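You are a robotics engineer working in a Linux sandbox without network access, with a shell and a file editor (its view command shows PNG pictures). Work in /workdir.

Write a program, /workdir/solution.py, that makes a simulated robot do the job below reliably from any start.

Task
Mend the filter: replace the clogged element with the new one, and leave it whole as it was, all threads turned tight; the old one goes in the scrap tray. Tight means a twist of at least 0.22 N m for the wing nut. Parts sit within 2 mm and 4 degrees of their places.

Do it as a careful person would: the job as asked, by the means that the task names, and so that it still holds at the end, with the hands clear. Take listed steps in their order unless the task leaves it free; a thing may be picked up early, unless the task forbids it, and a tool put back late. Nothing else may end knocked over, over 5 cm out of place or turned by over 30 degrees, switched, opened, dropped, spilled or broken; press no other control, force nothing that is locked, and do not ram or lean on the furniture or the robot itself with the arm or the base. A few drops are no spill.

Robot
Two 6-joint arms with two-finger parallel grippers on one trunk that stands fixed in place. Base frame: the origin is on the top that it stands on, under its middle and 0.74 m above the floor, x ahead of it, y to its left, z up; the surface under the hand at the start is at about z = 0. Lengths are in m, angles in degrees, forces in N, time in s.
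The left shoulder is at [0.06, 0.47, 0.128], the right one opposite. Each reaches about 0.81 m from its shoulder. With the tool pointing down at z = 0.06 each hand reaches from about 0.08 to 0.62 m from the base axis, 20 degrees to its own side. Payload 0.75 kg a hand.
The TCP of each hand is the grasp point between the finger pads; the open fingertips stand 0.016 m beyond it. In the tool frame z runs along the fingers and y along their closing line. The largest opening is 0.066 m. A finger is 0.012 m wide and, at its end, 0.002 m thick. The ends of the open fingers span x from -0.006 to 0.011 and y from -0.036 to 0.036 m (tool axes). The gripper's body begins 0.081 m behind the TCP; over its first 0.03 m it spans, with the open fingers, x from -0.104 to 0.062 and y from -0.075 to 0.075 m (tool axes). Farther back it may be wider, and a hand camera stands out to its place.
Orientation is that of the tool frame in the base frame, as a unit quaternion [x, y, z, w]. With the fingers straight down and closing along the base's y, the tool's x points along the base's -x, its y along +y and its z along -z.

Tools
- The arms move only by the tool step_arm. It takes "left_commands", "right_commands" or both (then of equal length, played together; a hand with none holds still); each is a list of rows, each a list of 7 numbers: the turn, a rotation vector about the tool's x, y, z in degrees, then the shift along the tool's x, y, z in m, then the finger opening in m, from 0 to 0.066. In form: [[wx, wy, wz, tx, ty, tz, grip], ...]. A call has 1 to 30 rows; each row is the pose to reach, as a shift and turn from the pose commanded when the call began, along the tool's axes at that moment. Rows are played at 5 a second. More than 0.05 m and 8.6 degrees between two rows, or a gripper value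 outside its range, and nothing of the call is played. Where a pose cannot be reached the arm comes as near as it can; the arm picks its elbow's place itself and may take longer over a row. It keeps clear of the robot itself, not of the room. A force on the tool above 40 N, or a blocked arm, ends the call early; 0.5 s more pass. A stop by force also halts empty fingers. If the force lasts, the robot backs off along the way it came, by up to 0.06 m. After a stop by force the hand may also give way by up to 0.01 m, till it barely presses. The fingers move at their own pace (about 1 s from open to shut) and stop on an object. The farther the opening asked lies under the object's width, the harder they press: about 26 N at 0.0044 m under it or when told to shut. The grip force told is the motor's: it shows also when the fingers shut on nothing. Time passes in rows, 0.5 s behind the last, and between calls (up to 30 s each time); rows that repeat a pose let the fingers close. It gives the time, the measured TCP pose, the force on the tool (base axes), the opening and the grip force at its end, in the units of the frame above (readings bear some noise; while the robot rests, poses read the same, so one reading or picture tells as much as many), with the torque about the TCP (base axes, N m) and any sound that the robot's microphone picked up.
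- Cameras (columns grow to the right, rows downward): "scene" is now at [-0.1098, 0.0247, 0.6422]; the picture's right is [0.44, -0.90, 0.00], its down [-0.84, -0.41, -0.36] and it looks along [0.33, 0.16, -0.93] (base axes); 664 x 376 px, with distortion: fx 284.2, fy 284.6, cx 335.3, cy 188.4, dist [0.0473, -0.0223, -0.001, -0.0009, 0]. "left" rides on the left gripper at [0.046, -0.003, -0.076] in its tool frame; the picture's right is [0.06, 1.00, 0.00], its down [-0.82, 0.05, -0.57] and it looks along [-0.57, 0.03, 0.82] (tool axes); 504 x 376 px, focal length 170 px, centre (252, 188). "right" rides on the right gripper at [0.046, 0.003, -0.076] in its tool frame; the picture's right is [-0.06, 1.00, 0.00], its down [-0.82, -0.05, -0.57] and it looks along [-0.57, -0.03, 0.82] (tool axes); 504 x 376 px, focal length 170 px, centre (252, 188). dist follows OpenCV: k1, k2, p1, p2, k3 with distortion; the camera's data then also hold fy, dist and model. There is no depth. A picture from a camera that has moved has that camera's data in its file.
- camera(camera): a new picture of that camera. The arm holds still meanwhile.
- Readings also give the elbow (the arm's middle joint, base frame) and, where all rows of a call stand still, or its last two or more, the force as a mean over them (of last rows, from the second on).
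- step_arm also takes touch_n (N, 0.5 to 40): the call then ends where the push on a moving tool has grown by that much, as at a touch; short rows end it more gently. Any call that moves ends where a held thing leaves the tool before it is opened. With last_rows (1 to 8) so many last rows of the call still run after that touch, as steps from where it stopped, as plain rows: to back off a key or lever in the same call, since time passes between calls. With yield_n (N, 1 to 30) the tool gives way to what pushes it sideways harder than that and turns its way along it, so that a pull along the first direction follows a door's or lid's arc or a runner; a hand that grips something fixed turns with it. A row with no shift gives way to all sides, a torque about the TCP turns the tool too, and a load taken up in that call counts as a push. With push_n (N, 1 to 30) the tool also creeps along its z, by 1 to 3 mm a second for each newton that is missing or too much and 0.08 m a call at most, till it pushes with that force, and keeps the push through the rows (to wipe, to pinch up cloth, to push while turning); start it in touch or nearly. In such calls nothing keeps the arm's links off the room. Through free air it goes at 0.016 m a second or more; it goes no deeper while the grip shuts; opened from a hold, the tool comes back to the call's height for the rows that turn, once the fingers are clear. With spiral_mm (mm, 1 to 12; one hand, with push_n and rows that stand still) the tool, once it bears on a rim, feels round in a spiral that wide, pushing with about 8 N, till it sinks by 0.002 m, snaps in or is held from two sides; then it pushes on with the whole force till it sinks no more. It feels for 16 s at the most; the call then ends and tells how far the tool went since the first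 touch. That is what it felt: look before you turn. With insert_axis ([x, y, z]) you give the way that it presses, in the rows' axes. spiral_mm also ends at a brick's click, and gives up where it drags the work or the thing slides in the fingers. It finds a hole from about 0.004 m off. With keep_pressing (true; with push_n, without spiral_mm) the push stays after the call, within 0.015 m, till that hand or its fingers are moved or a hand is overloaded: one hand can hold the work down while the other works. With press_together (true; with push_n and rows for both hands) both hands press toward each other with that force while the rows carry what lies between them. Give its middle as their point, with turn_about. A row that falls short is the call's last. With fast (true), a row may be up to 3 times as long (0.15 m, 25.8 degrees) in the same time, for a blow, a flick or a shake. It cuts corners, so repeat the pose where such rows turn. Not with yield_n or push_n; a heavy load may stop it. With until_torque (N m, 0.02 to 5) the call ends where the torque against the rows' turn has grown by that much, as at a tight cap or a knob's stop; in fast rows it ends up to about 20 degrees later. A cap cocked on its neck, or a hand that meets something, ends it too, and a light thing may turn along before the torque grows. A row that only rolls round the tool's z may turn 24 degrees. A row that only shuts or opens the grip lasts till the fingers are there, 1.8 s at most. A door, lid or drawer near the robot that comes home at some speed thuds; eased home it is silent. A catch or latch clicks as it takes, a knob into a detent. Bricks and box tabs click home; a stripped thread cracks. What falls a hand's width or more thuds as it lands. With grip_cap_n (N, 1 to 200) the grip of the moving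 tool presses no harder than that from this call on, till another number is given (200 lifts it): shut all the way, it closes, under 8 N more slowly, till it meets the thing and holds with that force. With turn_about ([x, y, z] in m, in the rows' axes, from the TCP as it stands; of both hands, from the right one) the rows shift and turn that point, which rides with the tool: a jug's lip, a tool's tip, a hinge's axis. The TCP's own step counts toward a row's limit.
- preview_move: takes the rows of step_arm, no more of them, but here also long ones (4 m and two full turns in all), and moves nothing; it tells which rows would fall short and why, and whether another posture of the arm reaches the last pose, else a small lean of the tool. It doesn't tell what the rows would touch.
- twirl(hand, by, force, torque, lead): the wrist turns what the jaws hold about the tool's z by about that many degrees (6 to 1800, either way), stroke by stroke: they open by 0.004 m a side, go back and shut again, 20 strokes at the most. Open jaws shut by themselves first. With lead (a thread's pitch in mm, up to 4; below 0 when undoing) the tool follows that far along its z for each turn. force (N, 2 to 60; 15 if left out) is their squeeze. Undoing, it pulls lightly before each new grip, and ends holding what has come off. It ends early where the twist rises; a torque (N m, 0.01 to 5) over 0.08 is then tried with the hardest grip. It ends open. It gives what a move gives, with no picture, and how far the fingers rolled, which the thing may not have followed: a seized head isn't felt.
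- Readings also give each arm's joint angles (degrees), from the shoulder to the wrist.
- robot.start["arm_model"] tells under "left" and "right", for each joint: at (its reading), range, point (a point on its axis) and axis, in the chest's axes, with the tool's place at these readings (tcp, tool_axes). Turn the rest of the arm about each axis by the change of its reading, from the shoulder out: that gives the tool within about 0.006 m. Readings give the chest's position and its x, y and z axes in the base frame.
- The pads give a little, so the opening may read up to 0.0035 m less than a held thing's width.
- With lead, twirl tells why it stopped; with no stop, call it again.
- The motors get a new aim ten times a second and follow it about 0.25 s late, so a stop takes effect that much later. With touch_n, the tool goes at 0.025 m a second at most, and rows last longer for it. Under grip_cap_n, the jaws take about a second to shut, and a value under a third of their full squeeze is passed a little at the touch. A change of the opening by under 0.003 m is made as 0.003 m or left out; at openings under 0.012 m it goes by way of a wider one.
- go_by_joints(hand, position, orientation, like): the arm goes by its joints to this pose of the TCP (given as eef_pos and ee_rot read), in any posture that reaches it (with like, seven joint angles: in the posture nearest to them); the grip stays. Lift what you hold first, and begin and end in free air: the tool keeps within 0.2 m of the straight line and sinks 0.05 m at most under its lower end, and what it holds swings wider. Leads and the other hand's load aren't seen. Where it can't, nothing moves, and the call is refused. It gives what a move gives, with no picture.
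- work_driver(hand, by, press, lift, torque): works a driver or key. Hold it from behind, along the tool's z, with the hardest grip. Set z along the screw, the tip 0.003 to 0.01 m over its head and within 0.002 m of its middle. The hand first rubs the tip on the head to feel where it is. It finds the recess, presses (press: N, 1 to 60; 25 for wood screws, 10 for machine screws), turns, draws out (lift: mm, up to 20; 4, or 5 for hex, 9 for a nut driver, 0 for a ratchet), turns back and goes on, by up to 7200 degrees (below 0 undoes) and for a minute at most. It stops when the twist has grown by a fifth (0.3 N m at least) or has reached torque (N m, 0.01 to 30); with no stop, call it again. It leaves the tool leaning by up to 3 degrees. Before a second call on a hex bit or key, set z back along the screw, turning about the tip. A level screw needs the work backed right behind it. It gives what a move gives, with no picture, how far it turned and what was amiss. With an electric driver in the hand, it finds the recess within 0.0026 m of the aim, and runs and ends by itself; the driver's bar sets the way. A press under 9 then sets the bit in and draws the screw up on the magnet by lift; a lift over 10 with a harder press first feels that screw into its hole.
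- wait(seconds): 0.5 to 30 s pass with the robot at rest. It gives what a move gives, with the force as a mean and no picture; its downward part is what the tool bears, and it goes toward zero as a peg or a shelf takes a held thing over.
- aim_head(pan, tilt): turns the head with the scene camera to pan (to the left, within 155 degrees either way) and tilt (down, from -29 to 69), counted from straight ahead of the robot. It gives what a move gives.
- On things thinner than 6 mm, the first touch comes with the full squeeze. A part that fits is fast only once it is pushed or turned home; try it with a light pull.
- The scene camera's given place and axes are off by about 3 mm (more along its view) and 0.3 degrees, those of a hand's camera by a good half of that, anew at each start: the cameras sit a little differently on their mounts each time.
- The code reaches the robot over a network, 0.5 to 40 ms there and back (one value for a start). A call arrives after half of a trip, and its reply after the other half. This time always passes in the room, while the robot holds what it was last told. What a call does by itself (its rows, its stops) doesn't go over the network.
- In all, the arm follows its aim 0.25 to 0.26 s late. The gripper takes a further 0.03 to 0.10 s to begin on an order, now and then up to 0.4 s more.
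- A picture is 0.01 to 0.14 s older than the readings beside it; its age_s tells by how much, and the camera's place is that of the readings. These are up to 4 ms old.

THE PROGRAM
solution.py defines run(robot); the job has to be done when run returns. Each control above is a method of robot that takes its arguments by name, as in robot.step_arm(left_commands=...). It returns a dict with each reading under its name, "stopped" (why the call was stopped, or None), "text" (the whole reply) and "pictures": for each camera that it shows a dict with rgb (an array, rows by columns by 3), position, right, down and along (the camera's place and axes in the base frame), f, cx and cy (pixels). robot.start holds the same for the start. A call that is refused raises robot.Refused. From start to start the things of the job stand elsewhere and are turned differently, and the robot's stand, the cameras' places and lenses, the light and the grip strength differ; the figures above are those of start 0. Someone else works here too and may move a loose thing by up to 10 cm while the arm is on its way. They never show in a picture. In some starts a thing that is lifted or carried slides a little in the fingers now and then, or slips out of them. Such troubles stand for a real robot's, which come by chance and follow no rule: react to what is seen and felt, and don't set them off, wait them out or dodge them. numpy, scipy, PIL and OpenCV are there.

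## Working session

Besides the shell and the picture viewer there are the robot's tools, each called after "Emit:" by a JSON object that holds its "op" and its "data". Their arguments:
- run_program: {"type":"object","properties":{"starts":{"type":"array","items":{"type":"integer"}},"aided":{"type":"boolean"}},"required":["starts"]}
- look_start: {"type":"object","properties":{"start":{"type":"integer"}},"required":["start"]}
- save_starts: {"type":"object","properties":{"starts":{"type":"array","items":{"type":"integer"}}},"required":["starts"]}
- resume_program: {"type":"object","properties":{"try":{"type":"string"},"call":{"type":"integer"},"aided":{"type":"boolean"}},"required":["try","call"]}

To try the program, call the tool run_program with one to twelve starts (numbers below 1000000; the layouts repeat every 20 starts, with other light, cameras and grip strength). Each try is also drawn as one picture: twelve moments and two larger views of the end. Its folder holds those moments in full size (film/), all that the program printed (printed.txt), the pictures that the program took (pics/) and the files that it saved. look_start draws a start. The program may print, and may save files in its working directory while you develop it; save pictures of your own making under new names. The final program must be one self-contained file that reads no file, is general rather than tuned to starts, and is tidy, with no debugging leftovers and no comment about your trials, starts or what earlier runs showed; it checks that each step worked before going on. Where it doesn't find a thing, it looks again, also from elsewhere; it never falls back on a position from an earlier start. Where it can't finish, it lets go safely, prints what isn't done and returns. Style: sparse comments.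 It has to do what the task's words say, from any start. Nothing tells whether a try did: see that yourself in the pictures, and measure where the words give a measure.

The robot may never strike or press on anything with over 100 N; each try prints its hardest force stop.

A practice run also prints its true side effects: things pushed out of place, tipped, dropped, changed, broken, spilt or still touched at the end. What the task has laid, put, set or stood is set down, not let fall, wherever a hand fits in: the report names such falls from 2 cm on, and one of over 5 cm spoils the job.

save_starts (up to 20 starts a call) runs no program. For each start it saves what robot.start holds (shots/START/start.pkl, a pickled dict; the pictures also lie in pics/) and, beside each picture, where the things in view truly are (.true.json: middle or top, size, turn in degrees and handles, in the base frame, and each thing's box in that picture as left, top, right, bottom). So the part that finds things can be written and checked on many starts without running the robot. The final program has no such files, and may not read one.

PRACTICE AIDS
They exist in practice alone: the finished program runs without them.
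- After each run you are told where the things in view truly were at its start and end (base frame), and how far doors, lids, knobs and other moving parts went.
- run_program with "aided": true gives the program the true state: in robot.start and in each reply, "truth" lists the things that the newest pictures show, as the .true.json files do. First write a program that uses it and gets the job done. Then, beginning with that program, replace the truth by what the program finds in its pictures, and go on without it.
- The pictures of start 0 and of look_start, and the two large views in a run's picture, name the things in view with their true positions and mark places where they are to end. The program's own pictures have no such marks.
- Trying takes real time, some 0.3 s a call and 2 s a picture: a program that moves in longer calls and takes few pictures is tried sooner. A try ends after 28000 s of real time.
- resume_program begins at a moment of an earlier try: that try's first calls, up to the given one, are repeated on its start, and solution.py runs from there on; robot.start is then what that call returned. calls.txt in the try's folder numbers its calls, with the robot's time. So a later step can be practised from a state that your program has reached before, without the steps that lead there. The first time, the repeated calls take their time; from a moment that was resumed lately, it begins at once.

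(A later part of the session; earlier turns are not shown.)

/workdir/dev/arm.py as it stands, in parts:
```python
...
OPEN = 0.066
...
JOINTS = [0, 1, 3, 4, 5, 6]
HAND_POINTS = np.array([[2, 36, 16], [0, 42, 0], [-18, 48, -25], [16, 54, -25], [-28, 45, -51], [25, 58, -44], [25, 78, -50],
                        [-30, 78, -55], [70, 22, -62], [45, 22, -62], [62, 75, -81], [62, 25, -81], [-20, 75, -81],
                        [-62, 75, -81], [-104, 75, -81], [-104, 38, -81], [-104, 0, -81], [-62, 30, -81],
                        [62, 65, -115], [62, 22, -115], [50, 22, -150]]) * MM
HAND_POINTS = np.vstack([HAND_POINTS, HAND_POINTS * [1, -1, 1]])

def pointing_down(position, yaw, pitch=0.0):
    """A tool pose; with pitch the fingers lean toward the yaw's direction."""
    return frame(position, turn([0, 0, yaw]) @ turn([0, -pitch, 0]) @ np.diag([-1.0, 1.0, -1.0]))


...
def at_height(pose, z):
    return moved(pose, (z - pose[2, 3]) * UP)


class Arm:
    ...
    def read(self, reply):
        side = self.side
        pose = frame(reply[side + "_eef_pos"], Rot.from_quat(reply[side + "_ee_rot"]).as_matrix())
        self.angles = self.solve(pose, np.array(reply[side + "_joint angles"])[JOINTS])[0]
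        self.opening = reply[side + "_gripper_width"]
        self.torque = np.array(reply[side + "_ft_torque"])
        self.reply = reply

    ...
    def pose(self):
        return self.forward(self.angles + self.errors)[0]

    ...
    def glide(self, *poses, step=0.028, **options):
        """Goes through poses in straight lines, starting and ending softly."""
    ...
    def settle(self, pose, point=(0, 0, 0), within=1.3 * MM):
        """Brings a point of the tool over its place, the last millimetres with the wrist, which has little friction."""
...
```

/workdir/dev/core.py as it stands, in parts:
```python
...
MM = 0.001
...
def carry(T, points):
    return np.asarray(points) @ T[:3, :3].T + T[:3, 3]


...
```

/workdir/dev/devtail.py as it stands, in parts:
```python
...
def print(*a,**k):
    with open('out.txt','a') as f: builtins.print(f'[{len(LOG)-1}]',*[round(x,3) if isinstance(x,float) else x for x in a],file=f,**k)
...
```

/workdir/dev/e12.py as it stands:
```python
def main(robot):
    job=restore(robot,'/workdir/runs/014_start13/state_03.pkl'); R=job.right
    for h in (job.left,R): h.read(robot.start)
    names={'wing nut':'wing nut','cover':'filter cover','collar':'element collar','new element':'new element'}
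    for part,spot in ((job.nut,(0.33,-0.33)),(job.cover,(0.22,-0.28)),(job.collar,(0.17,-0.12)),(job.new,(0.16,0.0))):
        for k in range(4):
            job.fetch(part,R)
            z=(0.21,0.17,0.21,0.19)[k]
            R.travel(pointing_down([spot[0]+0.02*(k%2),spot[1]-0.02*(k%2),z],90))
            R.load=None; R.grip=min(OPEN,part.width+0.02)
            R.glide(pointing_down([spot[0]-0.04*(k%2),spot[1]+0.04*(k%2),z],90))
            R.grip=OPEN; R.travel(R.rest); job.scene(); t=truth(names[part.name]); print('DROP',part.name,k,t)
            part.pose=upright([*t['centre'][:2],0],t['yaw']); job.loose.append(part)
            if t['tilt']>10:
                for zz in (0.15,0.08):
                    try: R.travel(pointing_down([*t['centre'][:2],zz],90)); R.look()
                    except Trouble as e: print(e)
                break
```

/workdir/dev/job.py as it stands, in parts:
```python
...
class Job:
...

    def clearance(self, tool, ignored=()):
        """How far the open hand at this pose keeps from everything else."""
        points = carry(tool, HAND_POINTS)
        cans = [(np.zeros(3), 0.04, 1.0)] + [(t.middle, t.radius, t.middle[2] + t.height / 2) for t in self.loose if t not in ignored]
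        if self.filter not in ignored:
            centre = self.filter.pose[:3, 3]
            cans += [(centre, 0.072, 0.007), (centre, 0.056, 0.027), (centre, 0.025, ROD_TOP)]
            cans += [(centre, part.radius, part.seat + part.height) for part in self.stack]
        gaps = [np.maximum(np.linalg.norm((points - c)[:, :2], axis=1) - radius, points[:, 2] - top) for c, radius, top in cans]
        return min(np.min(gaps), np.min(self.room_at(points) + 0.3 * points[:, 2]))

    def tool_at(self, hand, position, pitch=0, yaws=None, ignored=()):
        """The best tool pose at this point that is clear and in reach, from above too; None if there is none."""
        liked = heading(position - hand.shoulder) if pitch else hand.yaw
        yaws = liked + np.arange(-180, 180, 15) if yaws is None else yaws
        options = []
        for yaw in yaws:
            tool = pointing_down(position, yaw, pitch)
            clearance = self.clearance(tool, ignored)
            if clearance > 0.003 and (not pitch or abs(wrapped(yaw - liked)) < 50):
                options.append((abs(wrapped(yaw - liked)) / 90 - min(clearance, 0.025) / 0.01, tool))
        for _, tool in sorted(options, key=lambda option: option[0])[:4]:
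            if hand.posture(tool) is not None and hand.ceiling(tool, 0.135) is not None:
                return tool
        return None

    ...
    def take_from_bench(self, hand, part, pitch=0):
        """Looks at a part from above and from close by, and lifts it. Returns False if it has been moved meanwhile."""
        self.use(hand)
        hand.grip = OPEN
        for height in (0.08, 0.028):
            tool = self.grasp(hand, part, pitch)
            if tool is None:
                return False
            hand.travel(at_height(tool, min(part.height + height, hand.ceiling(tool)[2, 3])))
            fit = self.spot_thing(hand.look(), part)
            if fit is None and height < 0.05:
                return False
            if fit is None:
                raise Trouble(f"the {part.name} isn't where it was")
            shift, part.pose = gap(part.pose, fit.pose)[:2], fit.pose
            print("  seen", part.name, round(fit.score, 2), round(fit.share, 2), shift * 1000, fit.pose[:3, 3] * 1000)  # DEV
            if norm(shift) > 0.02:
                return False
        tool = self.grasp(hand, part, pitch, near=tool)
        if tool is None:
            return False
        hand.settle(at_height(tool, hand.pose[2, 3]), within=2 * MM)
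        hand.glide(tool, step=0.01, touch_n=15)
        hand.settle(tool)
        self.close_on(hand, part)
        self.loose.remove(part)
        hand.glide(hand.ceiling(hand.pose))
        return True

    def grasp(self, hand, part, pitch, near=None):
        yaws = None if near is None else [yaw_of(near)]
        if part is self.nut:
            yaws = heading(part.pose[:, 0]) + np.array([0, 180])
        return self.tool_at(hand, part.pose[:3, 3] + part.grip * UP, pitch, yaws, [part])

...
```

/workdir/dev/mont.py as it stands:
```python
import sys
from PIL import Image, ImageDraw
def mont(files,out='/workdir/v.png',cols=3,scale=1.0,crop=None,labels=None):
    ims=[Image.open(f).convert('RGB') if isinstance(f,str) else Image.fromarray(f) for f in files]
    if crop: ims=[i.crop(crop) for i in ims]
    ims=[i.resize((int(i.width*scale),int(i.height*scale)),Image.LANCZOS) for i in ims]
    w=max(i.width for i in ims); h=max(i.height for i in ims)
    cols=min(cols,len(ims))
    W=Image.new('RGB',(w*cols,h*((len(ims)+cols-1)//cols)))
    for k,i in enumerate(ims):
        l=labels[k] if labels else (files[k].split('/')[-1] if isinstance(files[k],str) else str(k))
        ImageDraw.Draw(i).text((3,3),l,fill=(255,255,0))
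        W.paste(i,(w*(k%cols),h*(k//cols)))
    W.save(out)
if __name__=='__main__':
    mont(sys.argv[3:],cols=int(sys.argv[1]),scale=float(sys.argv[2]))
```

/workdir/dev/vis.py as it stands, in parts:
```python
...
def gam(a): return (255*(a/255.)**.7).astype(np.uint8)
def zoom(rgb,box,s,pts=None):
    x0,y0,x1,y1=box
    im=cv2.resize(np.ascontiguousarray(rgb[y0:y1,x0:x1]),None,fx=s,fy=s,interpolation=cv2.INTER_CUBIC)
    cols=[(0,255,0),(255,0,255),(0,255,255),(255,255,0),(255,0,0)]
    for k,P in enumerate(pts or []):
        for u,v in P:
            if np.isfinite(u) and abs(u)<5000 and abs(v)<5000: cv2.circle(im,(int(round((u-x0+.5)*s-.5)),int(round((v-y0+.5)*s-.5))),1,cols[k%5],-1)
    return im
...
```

View /workdir/v.png

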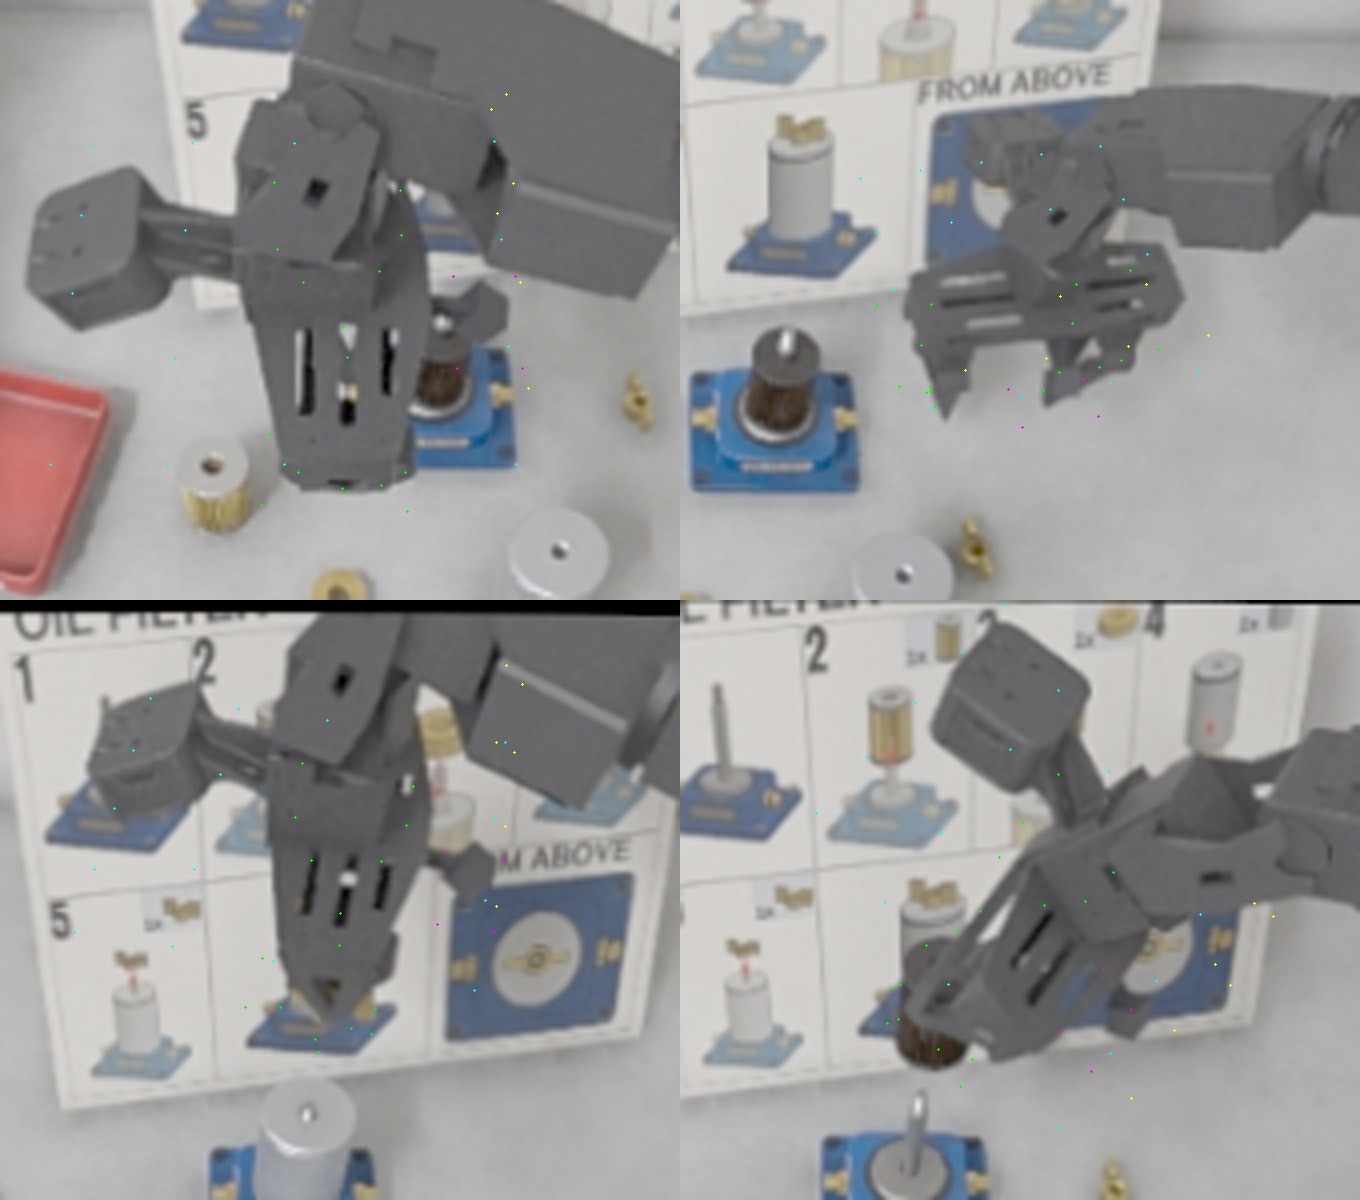

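```bash
cd /workdir && python3 - <<'E'
p='dev/arm.py'; s=open(p).read()
a=s.index('HAND_POINTS = np.array'); b=s.index('def pointing_down')
s=s[:a]+'''FINGER_POINTS = np.array([[-3, 3, 16], [7, 3, 16], [0, 9, 0], [-18, 15, -25], [16, 21, -25], [-28, 12, -51], [25, 25, -44], [25, 44, -50], [-30, 44, -55]])
BODY_POINTS = np.array([[x, y, -81] for x in (-33, 0, 33) for y in (0, 25, 50, 76)] + [[40, 13, -64], [64, 13, -68], [45, 25, -150]]
                       + [[x, y, z] for x, z in ((-60, -85), (-82, -81), (-104, -81), (-128, -115)) for y in (0, 26)])


def hand_points(opening):
    half = np.vstack([FINGER_POINTS * MM + [0, opening / 2, 0], BODY_POINTS * MM])
    return np.vstack([half, half * [1, -1, 1]])


'''+s[b:]
open(p,'w').write(s)
p='dev/job.py'; s=open(p).read()
s=s.replace("def clearance(self, tool, ignored=()):","def clearance(self, tool, ignored=(), opening=OPEN):")
s=s.replace("carry(tool, HAND_POINTS)","carry(tool, hand_points(opening))")
s=s.replace("pitch=0, yaws=None, ignored=()):","pitch=0, yaws=None, ignored=(), opening=OPEN):")
s=s.replace("clearance = self.clearance(tool, ignored)","clearance = self.clearance(tool, ignored, opening)")
s=s.replace("pitch, yaws, [part])","pitch, yaws, [part], min(OPEN, part.width + 0.024))")
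s=s.replace("        hand.settle(at_height(tool, hand.pose[2, 3]), within=2 * MM)\n        hand.glide(tool, step=0.01, touch_n=15)","        hand.grip = min(OPEN, part.width + 0.024)\n        hand.settle(at_height(tool, hand.pose[2, 3]), within=2 * MM)\n        hand.glide(tool, step=0.01, touch_n=15)")
open(p,'w').write(s)
E
./mk e12
```

```text
(no output)
```

Emit:
{"op": "resume_program", "data": {"try": "014_start13", "call": 123, "aided": true}}

```text
start 13: the program ran to its end; ended at 222 s after 7 calls; force stops 0; side effects: none; picture: runs/017_start13/film.png
truly, at the start (base frame, m): new element middle [0.235, 0.067, 0.028], turned 117.0 degrees; filter cover middle [0.31, -0.07, 0.067], turned -90.0 degrees; wing nut middle [0.31, -0.07, 0.116], turned -90.0 degrees; scrap tray top [0.249, 0.207, 0.004], turned -104.0 degrees; scrap tray middle [0.249, 0.207, 0.015], turned -104.0 degrees; gauging probe middle [0.22, 0.42, 0.066], turned -90.0 degrees; filter leaflet middle [0.517, -0.103, 0.133], turned -81.0 degrees; probe slide middle [0.359, 0.482, 0.079], slid to 0.0 (shut 0.0, open 0.042); swing arm middle [0.373, 0.497, 0.08], turned to 80.0 degrees (shut 0.0, open 80.0)
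truly, at the end (base frame, m): new element middle [0.235, 0.067, 0.028], turned 117.0 degrees; element collar middle [0.172, -0.009, 0.005], turned -90.0 degrees; filter cover middle [0.17, -0.131, 0.039], turned -90.0 degrees; wing nut middle [0.219, -0.194, 0.01], turned 14.0 degrees; clogged element middle [0.31, -0.07, 0.062], turned -87.0 degrees; scrap tray top [0.249, 0.207, 0.004], turned -104.0 degrees; gauging probe middle [0.22, 0.42, 0.066], turned -90.0 degrees; filter leaflet middle [0.517, -0.103, 0.133], turned -81.0 degrees; probe slide middle [0.359, 0.482, 0.079], slid to 0.0 (shut 0.0, open 0.042); swing arm middle [0.373, 0.497, 0.08], turned to 80.0 degrees (shut 0.0, open 80.0); probe leaflet middle [0.569, 0.59, 0.133], turned -90.0 degrees; scrap tray middle [0.249, 0.207, 0.015], turned -104.0 degrees; copper test workpiece middle [0.31, 0.78, 0.008], turned -90.0 degrees
truly, parts that move: probe slide slides from 0 (shut) to 42 (open) mm: 0 at the start, 0 to 0 on the way, 0 at the end; swing arm turns from 0 (shut) to 80 (open) degrees: 80 at the start, 80 to 80 on the way, 80 at the end
```

```bash
cd /workdir && grep -v "survey\|site-pack\|\^\^\|~~" $(./last)/out.txt | cut -c1-260
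```

```text
[3]   seen wing nut 0.77 0.93 [-1.99 -0.46] [ 309.07 -206.46   -0.09]
[7] Traceback (most recent call last):
  File "solution.py", line 1315, in run
    try: main(Spy(robot))
  File "solution.py", line 1331, in main
    job.fetch(part,R)
  File "solution.py", line 1082, in fetch
    helper, lean = self.grip_for(lambda helper, lean: self.grasp(helper, part, lean))
  File "solution.py", line 939, in grip_for
    raise Trouble("neither hand can get there")
<run_path>.Trouble: neither hand can get there
```

```bash
cd /workdir && sed -i 's/((job.nut,(0.33,-0.33)),(job.cover,(0.22,-0.28)),(job.collar,(0.17,-0.12)),(job.new,(0.16,0.0)))/((job.cover,(0.15,-0.25)),(job.nut,(0.33,-0.33)),(job.collar,(0.17,-0.12)),(job.new,(0.16,0.0)))/' dev/e12.py && ./mk e12
```

```text
(no output)
```

Emit:
{"op": "resume_program", "data": {"try": "014_start13", "call": 123, "aided": true}}

```text
start 13: the program ran to its end; ended at 440 s after 122 calls; force stops 0; side effects: filter collar was dropped, not set down; filter cover was dropped, not set down; picture: runs/018_start13/film.png
truly, at the start (base frame, m): new element middle [0.235, 0.067, 0.028], turned 117.0 degrees; filter cover middle [0.31, -0.07, 0.067], turned -90.0 degrees; wing nut middle [0.31, -0.07, 0.116], turned -90.0 degrees; scrap tray top [0.249, 0.207, 0.004], turned -104.0 degrees; scrap tray middle [0.249, 0.207, 0.015], turned -104.0 degrees; gauging probe middle [0.22, 0.42, 0.066], turned -90.0 degrees; filter leaflet middle [0.517, -0.103, 0.133], turned -81.0 degrees; probe slide middle [0.359, 0.482, 0.079], slid to 0.0 (shut 0.0, open 0.042); swing arm middle [0.373, 0.497, 0.08], turned to 80.0 degrees (shut 0.0, open 80.0)
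truly, at the end (base frame, m): new element middle [0.221, 0.014, 0.021], turned 105.0 degrees; element collar middle [0.177, -0.145, 0.005], turned -63.0 degrees; filter cover middle [0.123, -0.271, 0.028], turned -52.0 degrees; wing nut middle [0.329, -0.312, 0.021], turned -82.0 degrees; clogged element middle [0.31, -0.07, 0.062], turned -87.0 degrees; scrap tray top [0.249, 0.207, 0.004], turned -104.0 degrees; scrap tray middle [0.249, 0.207, 0.015], turned -104.0 degrees; gauging probe middle [0.22, 0.42, 0.066], turned -90.0 degrees; probe slide middle [0.359, 0.482, 0.079], slid to 0.0 (shut 0.0, open 0.042); swing arm middle [0.373, 0.497, 0.08], turned to 80.0 degrees (shut 0.0, open 80.0); filter leaflet middle [0.517, -0.103, 0.133], turned -81.0 degrees; probe leaflet middle [0.569, 0.59, 0.133], turned -90.0 degrees; copper test workpiece middle [0.31, 0.78, 0.008], turned -90.0 degrees
truly, parts that move: probe slide slides from 0 (shut) to 42 (open) mm: 0 at the start, 0 to 0 on the way, 0 at the end; swing arm turns from 0 (shut) to 80 (open) degrees: 80 at the start, 80 to 80 on the way, 80 at the end
```

```bash
cd /workdir && grep -v "survey\|site-pack\|\^\^\|~~" $(./last)/out.txt | cut -c1-260
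```

```text
[3]   seen cover 0.77 0.61 [ 0.09 -0.5 ] [ 170.21 -127.16   -0.22]
[5]   seen cover 0.66 0.68 [-55.11  75.48] [115.11 -51.68   1.29]
[8]   seen cover 0.75 0.49 [ 0.53 -2.5 ] [115.64 -54.17   1.42]
[10]   seen cover 0.71 0.64 [-0.43  0.33] [115.21 -53.84   2.7 ]
[12]   closed cover 0.056 [-1.08  1.49 65.95]
[15]    sound: heard thud
[17] DROP cover 0 {'name': 'filter cover', 'centre': [0.123, -0.271, 0.028], 'size': [0.056, 0.056, 0.078], 'yaw': -52.0, 'tilt': 90, 'foot_top_z': [-0.011, 0.067]}
[24]   seen wing nut 0.77 0.95 [-2.1  -0.07] [ 308.96 -206.07    0.04]
[27]   seen wing nut 0.78 0.96 [ 2.95 -0.06] [ 311.91 -206.13   -0.26]
[31]   closed wing nut 0.017 [ 0.23 -0.9  18.61]
[34]    sound: heard thud
[36] DROP wing nut 0 {'name': 'wing nut', 'centre': [0.329, -0.312, 0.021], 'size': [0.042, 0.018, 0.02], 'yaw': -82.0, 'tilt': 90, 'foot_top_z': [0.0, 0.042]}
[43]   seen collar 0.85 0.85 [0.33 0.21] [170.81  -5.46  -0.36]
[45]   seen collar 0.83 0.73 [-0.23  0.23] [170.59  -5.23  -0.3 ]
[47]   closed collar 0.033 [-0.58  0.65 17.6 ]
[50]    sound: heard thud
[52] DROP collar 0 {'name': 'element collar', 'centre': [0.167, -0.12, 0.005], 'size': [0.034, 0.034, 0.01], 'yaw': -91.0, 'tilt': 0, 'foot_top_z': [0.0, 0.01]}
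[55]   seen collar 0.85 0.87 [-0.02  3.69] [ 166.98 -116.31   -0.18]
[57]   seen collar 0.83 0.77 [-0.15  0.55] [ 166.83 -115.76    0.1 ]
[59]   closed collar 0.033 [-0.09 -0.25 17.48]
[62]    sound: heard thud
[64] DROP collar 1 {'name': 'element collar', 'centre': [0.191, -0.141, 0.005], 'size': [0.034, 0.034, 0.01], 'yaw': -91.0, 'tilt': 0, 'foot_top_z': [0.0, 0.01]}
[67]   seen collar 0.85 0.82 [-0.26  3.92] [ 190.74 -137.08   -0.08]
[69]   seen collar 0.83 0.77 [-0.09  0.36] [ 190.65 -136.72   -0.02]
[71]   closed collar 0.033 [ 0.07  0.68 17.54]
[74]    sound: heard thud
[76] DROP collar 2 {'name': 'element collar', 'centre': [0.129, -0.15, 0.005], 'size': [0.034, 0.034, 0.01], 'yaw': -62.0, 'tilt': 0, 'foot_top_z': [0.0, 0.01]}
[79]   seen collar 0.84 0.82 [-0.13  4.51] [ 128.87 -145.49    0.48]
[81]   seen collar 0.83 0.77 [-0.44  0.63] [ 128.43 -144.87    0.05]
[85]   closed collar 0.033 [-1.12 -0.53 16.58]
[88]    sound: heard thud
[90] DROP collar 3 {'name': 'element collar', 'centre': [0.177, -0.145, 0.005], 'size': [0.034, 0.034, 0.01], 'yaw': -63.0, 'tilt': 0, 'foot_top_z': [0.0, 0.01]}
[93]   seen new element 0.72 0.58 [-1.09  1.89] [235.11  70.46  -1.08]
[95]   seen new element 0.71 0.53 [-0.69 -0.36] [234.43  70.1    0.07]
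[97]   closed new element 0.039 [12.39  0.85 45.66]
[99] park new element [ 0.29 -0.21  0.  ]
[101]   load new element 0.74 [-0.17  0.09  0.33  0.15 -1.43 -0.  ] 0.7 [-0.19 -0.05  0.49  0.09 -1.6  -0.  ]
[102]   lowered [-0.19  1.21 -0.54] [-4.7, -3.0, 12.0]
[109]   seen new element 0.69 0.72 [-1.14 -0.86] [ 290.46 -205.86   -0.55]
[111]   seen new element 0.78 0.73 [-0.27  0.57] [ 290.2  -205.29   -0.51]
[113]   closed new element 0.04 [-0.35 -0.06 48.87]
[116]    sound: heard thud
[118] DROP new element 0 {'name': 'new element', 'centre': [0.221, 0.014, 0.021], 'size': [0.042, 0.042, 0.056], 'yaw': 105.0, 'tilt': 90, 'foot_top_z': [-0.009, 0.051]}
```

```bash
cd /workdir && ./py - <<'E'
from vis import *
L=pickle.load(open('runs/018_start13/log.pkl','rb'))
print([(i,o['args']['camera']) for i,(n,o) in enumerate(L) if n=='camera' and (15<i<40 or i>115)])
def P(i): o=L[i][1]; return gam(o['pictures'][o['args']['camera']]['rgb'])
rows=[np.hstack([P(i) for i in r]) for r in ((19,38,120),(21,40,122))]
s=cv2.resize(P(118)[100:260,230:482],None,fx=3,fy=3,interpolation=cv2.INTER_CUBIC)
rows.append(np.pad(s,((0,0),(0,rows[0].shape[1]-s.shape[1]),(0,0))))
cv2.imwrite('v.png',np.vstack(rows)[...,::-1])
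E
```

```text
[(17, 'scene'), (19, 'right'), (21, 'right'), (22, 'scene'), (24, 'right'), (27, 'right'), (36, 'scene'), (38, 'right'), (118, 'scene'), (120, 'right'), (122, 'right')]
```

View /workdir/v.png

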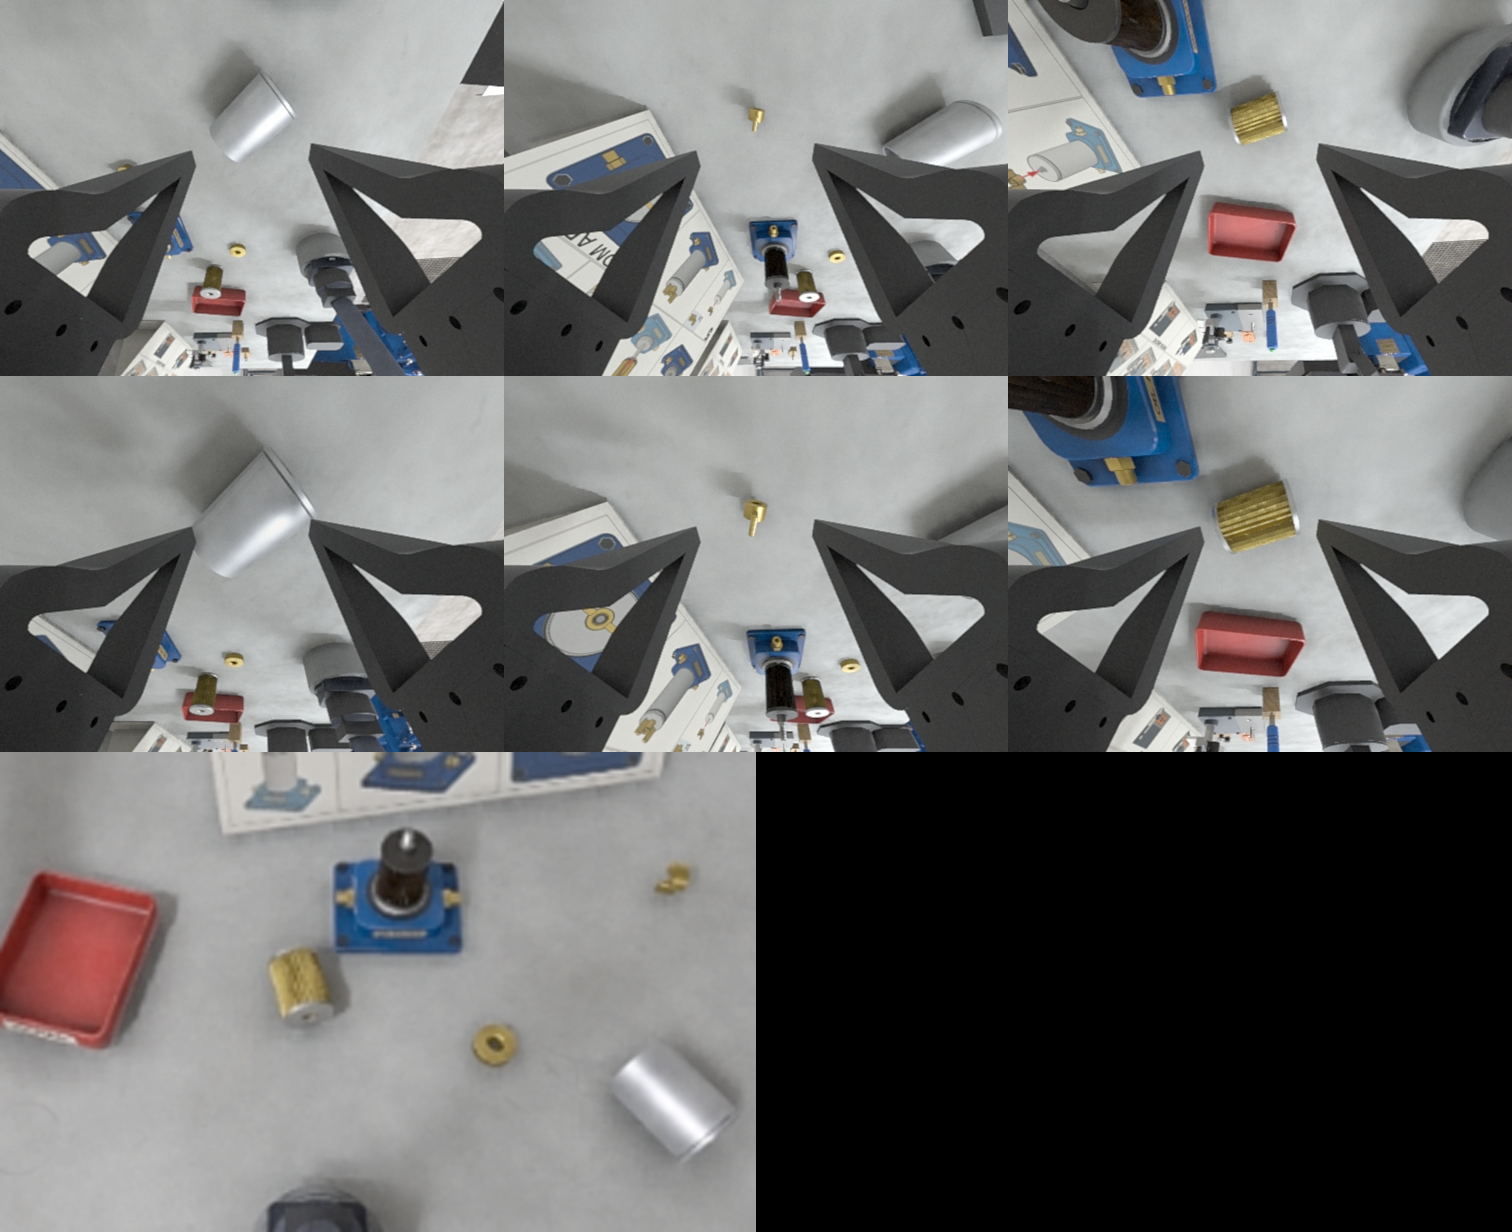

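```bash
cd /workdir && ./py - <<'E'
from vis import *
L=pickle.load(open('runs/018_start13/log.pkl','rb'))
def P(i): o=L[i][1]; return gam(o['pictures'][o['args']['camera']]['rgb'])
a=zoom(P(21),(180,60,330,210),4); b=zoom(P(122),(190,85,310,205),5); c=zoom(P(38),(230,95,275,140),600/45)
cv2.imwrite('v.png',np.hstack([a,b,c[:600]])[...,::-1])
E
```

```text
(no output)
```

View /workdir/v.png

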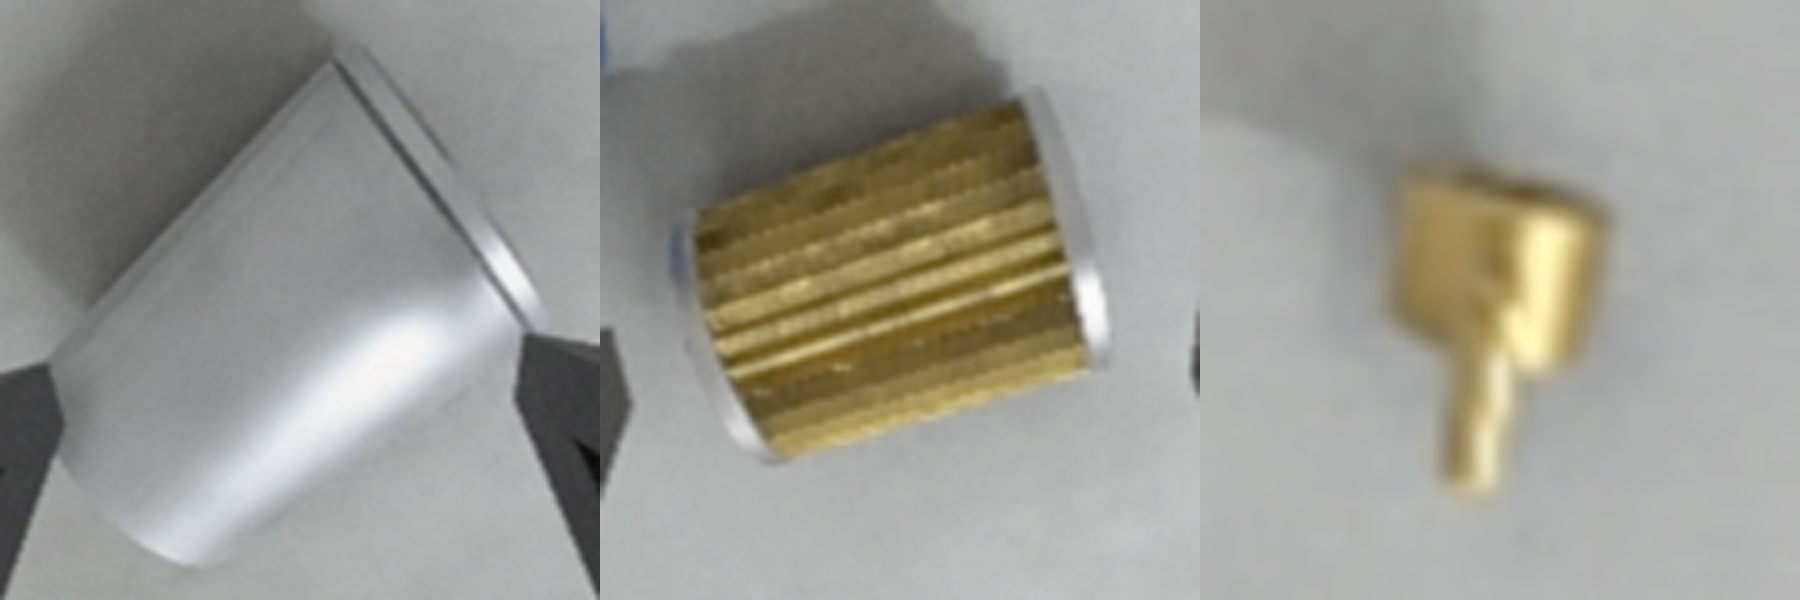

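```bash
cd /workdir && ls && ls dev && wc -l dev/*.py && cat dev/core.py
```

```text
__pycache__
dev
last
m0.png
m1.png
m2.png
mk
pics
py
runs
shots
solution.py
start0
truth.txt
v.png
z1.png
arm.py
arm_old.py
basefit.pkl
calb.py
calf.py
calm.py
core.py
core_old.py
devtail.py
e1.py
e10.py
e11.py
e12.py
e2.py
e3.py
e4.py
e5.py
e6.py
e7.py
e8.py
e9.py
explib.py
fing.pkl
handshape.py
job.py
job_v1.py
kin.py
models.py
mont.py
reach.py
stops.py
t1.py
vis.py
   251 dev/arm.py
   153 dev/arm_old.py
    67 dev/calb.py
    50 dev/calf.py
    49 dev/calm.py
   276 dev/core.py
   236 dev/core_old.py
    50 dev/devtail.py
    18 dev/e1.py
    12 dev/e10.py
     2 dev/e11.py
    18 dev/e12.py
    16 dev/e2.py
    27 dev/e3.py
    38 dev/e4.py
    18 dev/e5.py
    18 dev/e6.py
     8 dev/e7.py
    11 dev/e8.py
     6 dev/e9.py
    65 dev/explib.py
    12 dev/handshape.py
   576 dev/job.py
   457 dev/job_v1.py
    13 dev/kin.py
   171 dev/models.py
    16 dev/mont.py
    11 dev/reach.py
    25 dev/stops.py
     3 dev/t1.py
    47 dev/vis.py
  2720 total
"""Replaces the filter's clogged element with the new one."""
import functools
import itertools

import cv2
import numpy as np
from scipy.optimize import least_squares
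from scipy.spatial.transform import Rotation as Rot

MM = 0.001
UP = np.array([0.0, 0.0, 1.0])


class Trouble(Exception):
    pass


# Poses are 4 x 4 matrices; small motions are [x, y, z in m, rotation vector in degrees].

def frame(position=(0, 0, 0), axes=None):
    T = np.eye(4)
    T[:3, 3] = position
    if axes is not None:
        T[:3, :3] = axes
    return T


def inv(T):
    return frame(-T[:3, :3].T @ T[:3, 3], T[:3, :3].T)


def carry(T, points):
    return np.asarray(points) @ T[:3, :3].T + T[:3, 3]


def turn(degrees):
    return Rot.from_rotvec(np.radians(degrees)).as_matrix()


def turn_of(axes):
    return np.degrees(Rot.from_matrix(axes).as_rotvec())


def twist(x):
    return frame(x[:3], turn(x[3:]))


def untwist(T):
    return np.r_[T[:3, 3], turn_of(T[:3, :3])]


def moved(T, shift):
    return frame(shift) @ T


def gap(a, b):
    """The shift and turn, in base axes, from pose a to pose b."""
    return np.r_[b[:3, 3] - a[:3, 3], turn_of(b[:3, :3] @ a[:3, :3].T)]


def upright(position, yaw=0.0):
    return frame(position, turn([0, 0, yaw]))


def heading(v):
    return float(np.degrees(np.arctan2(v[1], v[0])))


def wrapped(degrees, period=360):
    return (degrees + period / 2) % period - period / 2


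def unit(v):
    return v / np.maximum(np.linalg.norm(v, axis=-1, keepdims=True), 1e-12)


def norm(v):
    return float(np.linalg.norm(v))


def spread(x, y, z, *degrees):
    return np.array([x * MM, y * MM, z * MM, *degrees])


# Pictures

ANY, BLUE, DARK, BRASS, RED = range(5)
TINTS = np.array([[0, 0, 0], [0, 1, 0], [-1, 0, 0], [0, -1, -1], [0, 0, 1]], np.float32)


class Picture:
    """An undistorted picture, balanced so that the bench is a neutral grey of about 1."""

    def __init__(self, data):
        rgb = np.ascontiguousarray(data["rgb"]).astype(np.float32)
        self.f = np.array([data["f"], data.get("fy", data["f"])])
        self.centre = np.array([data["cx"], data["cy"]]) - 0.5
        if "dist" in data:
            K = np.array([[self.f[0], 0, self.centre[0]], [0, self.f[1], self.centre[1]], [0, 0, 1]])
            rgb = cv2.undistort(rgb, K, np.array(data["dist"], float))
        axes = np.column_stack([data["right"], data["down"], data["along"]])
        self.camera = frame(data["position"], Rot.from_matrix(axes).as_matrix())
        sample = rgb[::4, ::4].reshape(-1, 3)
        light = sample.mean(1)
        rgb /= np.median(sample[light > np.percentile(light, 55)], axis=0).astype(np.float32)
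        r, g, b = np.moveaxis(cv2.GaussianBlur(rgb, (0, 0), 0.7), 2, 0)
        self.light = (r + g + b) / 3
        self.layers = np.dstack([self.light, b - r, r - g])
        self.size = np.array(self.light.shape[::-1])
        self.clear = np.pad(np.ones_like(self.light[3:-3, 3:-3]), 3)
        self.data = data  # DEV

    def pixels(self, points):
        return self.centre + self.f * points[..., :2] / np.maximum(points[..., 2:], 1e-3)

    def project(self, points):
        return self.pixels(carry(inv(self.camera), points))

    def sample(self, image, uv):
        flat = np.clip(uv, -9999, 9999).astype(np.float32).reshape(-1, uv.shape[-2], 2)
        got = cv2.remap(image, flat, None, cv2.INTER_LINEAR, borderMode=cv2.BORDER_REPLICATE)
        return got.reshape(uv.shape[:-1] + image.shape[2:])

    def patch(self, uv):
        """A mask of the convex hull of some pixels."""
        mask = np.zeros(self.light.shape, np.uint8)
        return cv2.fillConvexPoly(mask, cv2.convexHull(np.round(np.clip(uv, -3000, 3000)).astype(np.int32)), 1) > 0

    def colours(self):
        """For each kind, the pixels that have its colour."""
        blue, brass, red = (self.layers @ TINTS[kind] / (self.light + 0.15) for kind in (BLUE, BRASS, RED))
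        plain = (np.abs(blue) < 0.25) & (np.abs(red) < 0.2)
        return [plain & (self.light > 0.4), blue > 0.45, self.light < 0.5,
                (brass > 0.2) & (brass > red), (red > 0.45) & (red > 2.5 * brass)]

    def slopes(self):
        smooth = cv2.GaussianBlur(self.layers, (0, 0), 0.6)
        slope = cv2.Sobel(smooth, -1, 1, 0) + 1j * cv2.Sobel(smooth, -1, 0, 1)
        return slope / (8 * (smooth[..., :1] + 0.25))

    def fields(self):
        """For each kind, the outward direction of such an edge at each pixel; for ANY with its angle doubled."""
        doubled = (self.slopes ** 2).sum(2)
        fields = [doubled / (np.abs(doubled) + 0.012 ** 2)]
        fields += [v / (np.abs(v) + 0.025) for v in (-self.slopes @ tint for tint in TINTS[1:])]
        return [np.dstack([v.real, v.imag]).astype(np.float32) * self.clear[..., None] for v in fields]


# Edge models: each row is a point, its outward direction, the direction along the edge and the kind inside it.

def edges(points, outward, along, kind):
    n = len(points)
    return np.column_stack([points, np.broadcast_to(outward, (n, 3)), np.broadcast_to(along, (n, 3)), np.full(n, kind)])


def ring(radius, z, count, kind=ANY, centre=(0, 0), sign=1):
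    a = (np.arange(count) + 0.5) * 2 * np.pi / count
    out = np.column_stack([np.cos(a), np.sin(a), 0 * a])
    return edges(radius * out + [*centre, z], sign * out, np.cross(UP, out), kind)


def line(a, b, outward, count, kind=ANY):
    a, b = np.array(a, float), np.array(b, float)
    return edges(a + np.outer((np.arange(count) + 0.5) / count, b - a), outward, unit(b - a), kind)


def placed(curve, T):
    return np.hstack([carry(T, curve[:, :3]), curve[:, 3:6] @ T[:3, :3].T, curve[:, 6:9] @ T[:3, :3].T, curve[:, 9:]])


def facing(curve, eye):
    return np.einsum("ij,ij->i", eye - curve[:, :3], curve[:, 3:6]) > 0


def behind_can(points, eye, radius, low, high):
    """Which points an upright cylinder at the origin hides from the eye."""
    d = eye - points
    dz = np.where(np.abs(d[:, 2]) < 1e-9, 1e-9, d[:, 2])
    t0, t1 = np.sort([(low - points[:, 2]) / dz, (high - points[:, 2]) / dz], axis=0)
    t0, t1 = np.maximum(t0, 0), np.minimum(t1, 1)
    t = np.clip(-np.einsum("ij,ij->i", points[:, :2], d[:, :2]) / np.maximum((d[:, :2] ** 2).sum(1), 1e-12), t0, t1)
    return (t1 > t0) & (np.linalg.norm(points[:, :2] + t[:, None] * d[:, :2], axis=1) < radius)


def behind_box(points, eye, low, high):
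    d = eye - points
    d = np.where(np.abs(d) < 1e-9, 1e-9, d)
    t = np.sort([(np.array(low) - points) / d, (np.array(high) - points) / d], axis=0)
    return np.minimum(t[1].min(1), 1) > np.maximum(t[0].max(1), 0)


def project_edges(pic, curve, T):
    curve = placed(curve, T)
    points = curve[:, :3]
    uv = pic.pixels(points)
    normal = unit(pic.pixels(points + 1e-4 * curve[:, 6:9]) - uv)[:, ::-1] * [1, -1]
    out = pic.pixels(points + 1e-4 * curve[:, 3:6]) - uv
    return points, uv, normal * np.where((normal * out).sum(1) < 0, -1, 1)[:, None]


def seek_edges(pic, uv, normal, kind, reach):
    """For each point, the offset along its normal of the best edge nearby, and that edge's contrast."""
    s = np.arange(-np.ceil(2 * reach) - 2, np.ceil(2 * reach) + 2.01, 0.5)
    profile = pic.sample(pic.layers, uv[:, None] + s[None, :, None] * normal[:, None])
    step = profile[:, :-4] - profile[:, 4:]
    strength = np.where(kind[:, None] == ANY, np.linalg.norm(step, axis=2), np.maximum((step * TINTS[kind, None]).sum(2), 0))
    a, b, c = strength[:, :-2], strength[:, 1:-1], strength[:, 2:]
    s = s[3:-3]
    contrast = b / (0.25 + (profile[:, 1:-5, 0] + profile[:, 5:-1, 0]) / 2)
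    score = np.where((b >= a) & (b > c), contrast / (contrast + 0.1) * np.exp(-0.5 * (s / reach) ** 2), 0)
    i, k = np.arange(len(uv)), score.argmax(1)
    fine = 0.25 * (a - c)[i, k] / np.minimum((a - 2 * b + c)[i, k], -1e-9)
    return s[k] + np.clip(fine, -0.25, 0.25), np.where(score[i, k] > 0, contrast[i, k], 0)


class Fit:
    """A model's pose, refined against a picture's edges.

    The model moves in the pivot frame, where deviation is the prior's about the guess.
    share is the part of its visible edge that the picture confirms.
    """

    def __init__(self, pic, model, guess, deviation, pivot=None, start=None, reaches=(3, 2.5, 2, 1.5, 1.2, 1, 1)):
        pivot = guess if pivot is None else pivot
        local = inv(pivot) @ guess
        x = np.zeros(6) if start is None else untwist(inv(pivot) @ start @ inv(local))
        base = inv(pic.camera) @ pivot
        prior = np.diag(1 / deviation ** 2)
        self.pose, self.share = guess, 0.0
        for reach in reaches:
            centre = base @ twist(x)
            curve = model(inv(centre @ local)[:3, 3])
            points, uv, normal = project_edges(pic, curve, centre @ local)
            seen = (pic.sample(pic.clear, uv) > 0.99) & (points[:, 2] > 0.01)
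            if seen.sum() < max(12, 0.3 * len(curve)):
                return
            curve, points, uv, normal = curve[seen], points[seen], uv[seen], normal[seen]
            offset, contrast = seek_edges(pic, uv, normal, curve[:, 9].astype(int), reach)
            pull = normal * pic.f / points[:, 2:]
            pull = np.column_stack([pull, -(pull * points[:, :2]).sum(1) / points[:, 2]])
            J = np.hstack([pull @ base[:3, :3], np.radians(np.cross(points - centre[:3, 3], pull) @ base[:3, :3])])
            trust = np.clip((contrast - 0.025) / 0.08, 0, 1)
            dx = np.zeros(6)
            for _ in range(5):
                w = 2 * trust / (1 + ((offset - J @ dx) / (0.45 * reach)) ** 2) ** 2
                information = J.T @ (w[:, None] * J) + prior
                dx = np.linalg.solve(information, J.T @ (w * offset) - prior @ x)
            x = x + dx
        self.pose = pivot @ twist(x) @ local
        self.share = float(np.mean(trust * (np.abs(offset - J @ dx) < 0.9)))
        self.covariance = np.linalg.inv(information)
        self.uv = uv
        self.curve, self.normal, self.offset, self.w, self.pic, self.x, self.J, self.dx, self.prior = curve, normal, offset, w, pic, x, J, dx, prior  # DEV


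def best_shift(pic, model, pose, reach, axes=np.eye(3)[:2]):
    """Slides a model along two axes till its edges lie best on the picture's. Returns the score and the pose."""
    T = inv(pic.camera) @ pose
    curve = model(inv(T)[:3, 3])
    points, _, normal = project_edges(pic, curve, T)
    if points[:, 2].min() < 0.02:
        return 0.0, pose
    steps = np.linspace(-reach, reach, 2 * min(int(reach * pic.f[0] / points[:, 2].mean() / 1.3) + 1, 40) + 1)
    shifts = np.stack(np.meshgrid(steps, steps), -1).reshape(-1, 2) @ axes
    uv = pic.pixels(points + (shifts @ pic.camera[:3, :3])[:, None])
    score = 0
    for kind in np.unique(curve[:, 9]).astype(int):
        chosen = curve[:, 9] == kind
        x, y = normal[chosen].T
        wanted = np.column_stack([x * x - y * y, 2 * x * y] if kind == ANY else [x, y])
        score = score + (pic.sample(pic.fields[kind], uv[:, chosen]) * wanted).sum((1, 2))
    score = score / np.maximum(pic.sample(pic.clear, uv).sum(1), 0.7 * len(curve))
    return float(score.max()), moved(pose, shifts[score.argmax()])
```

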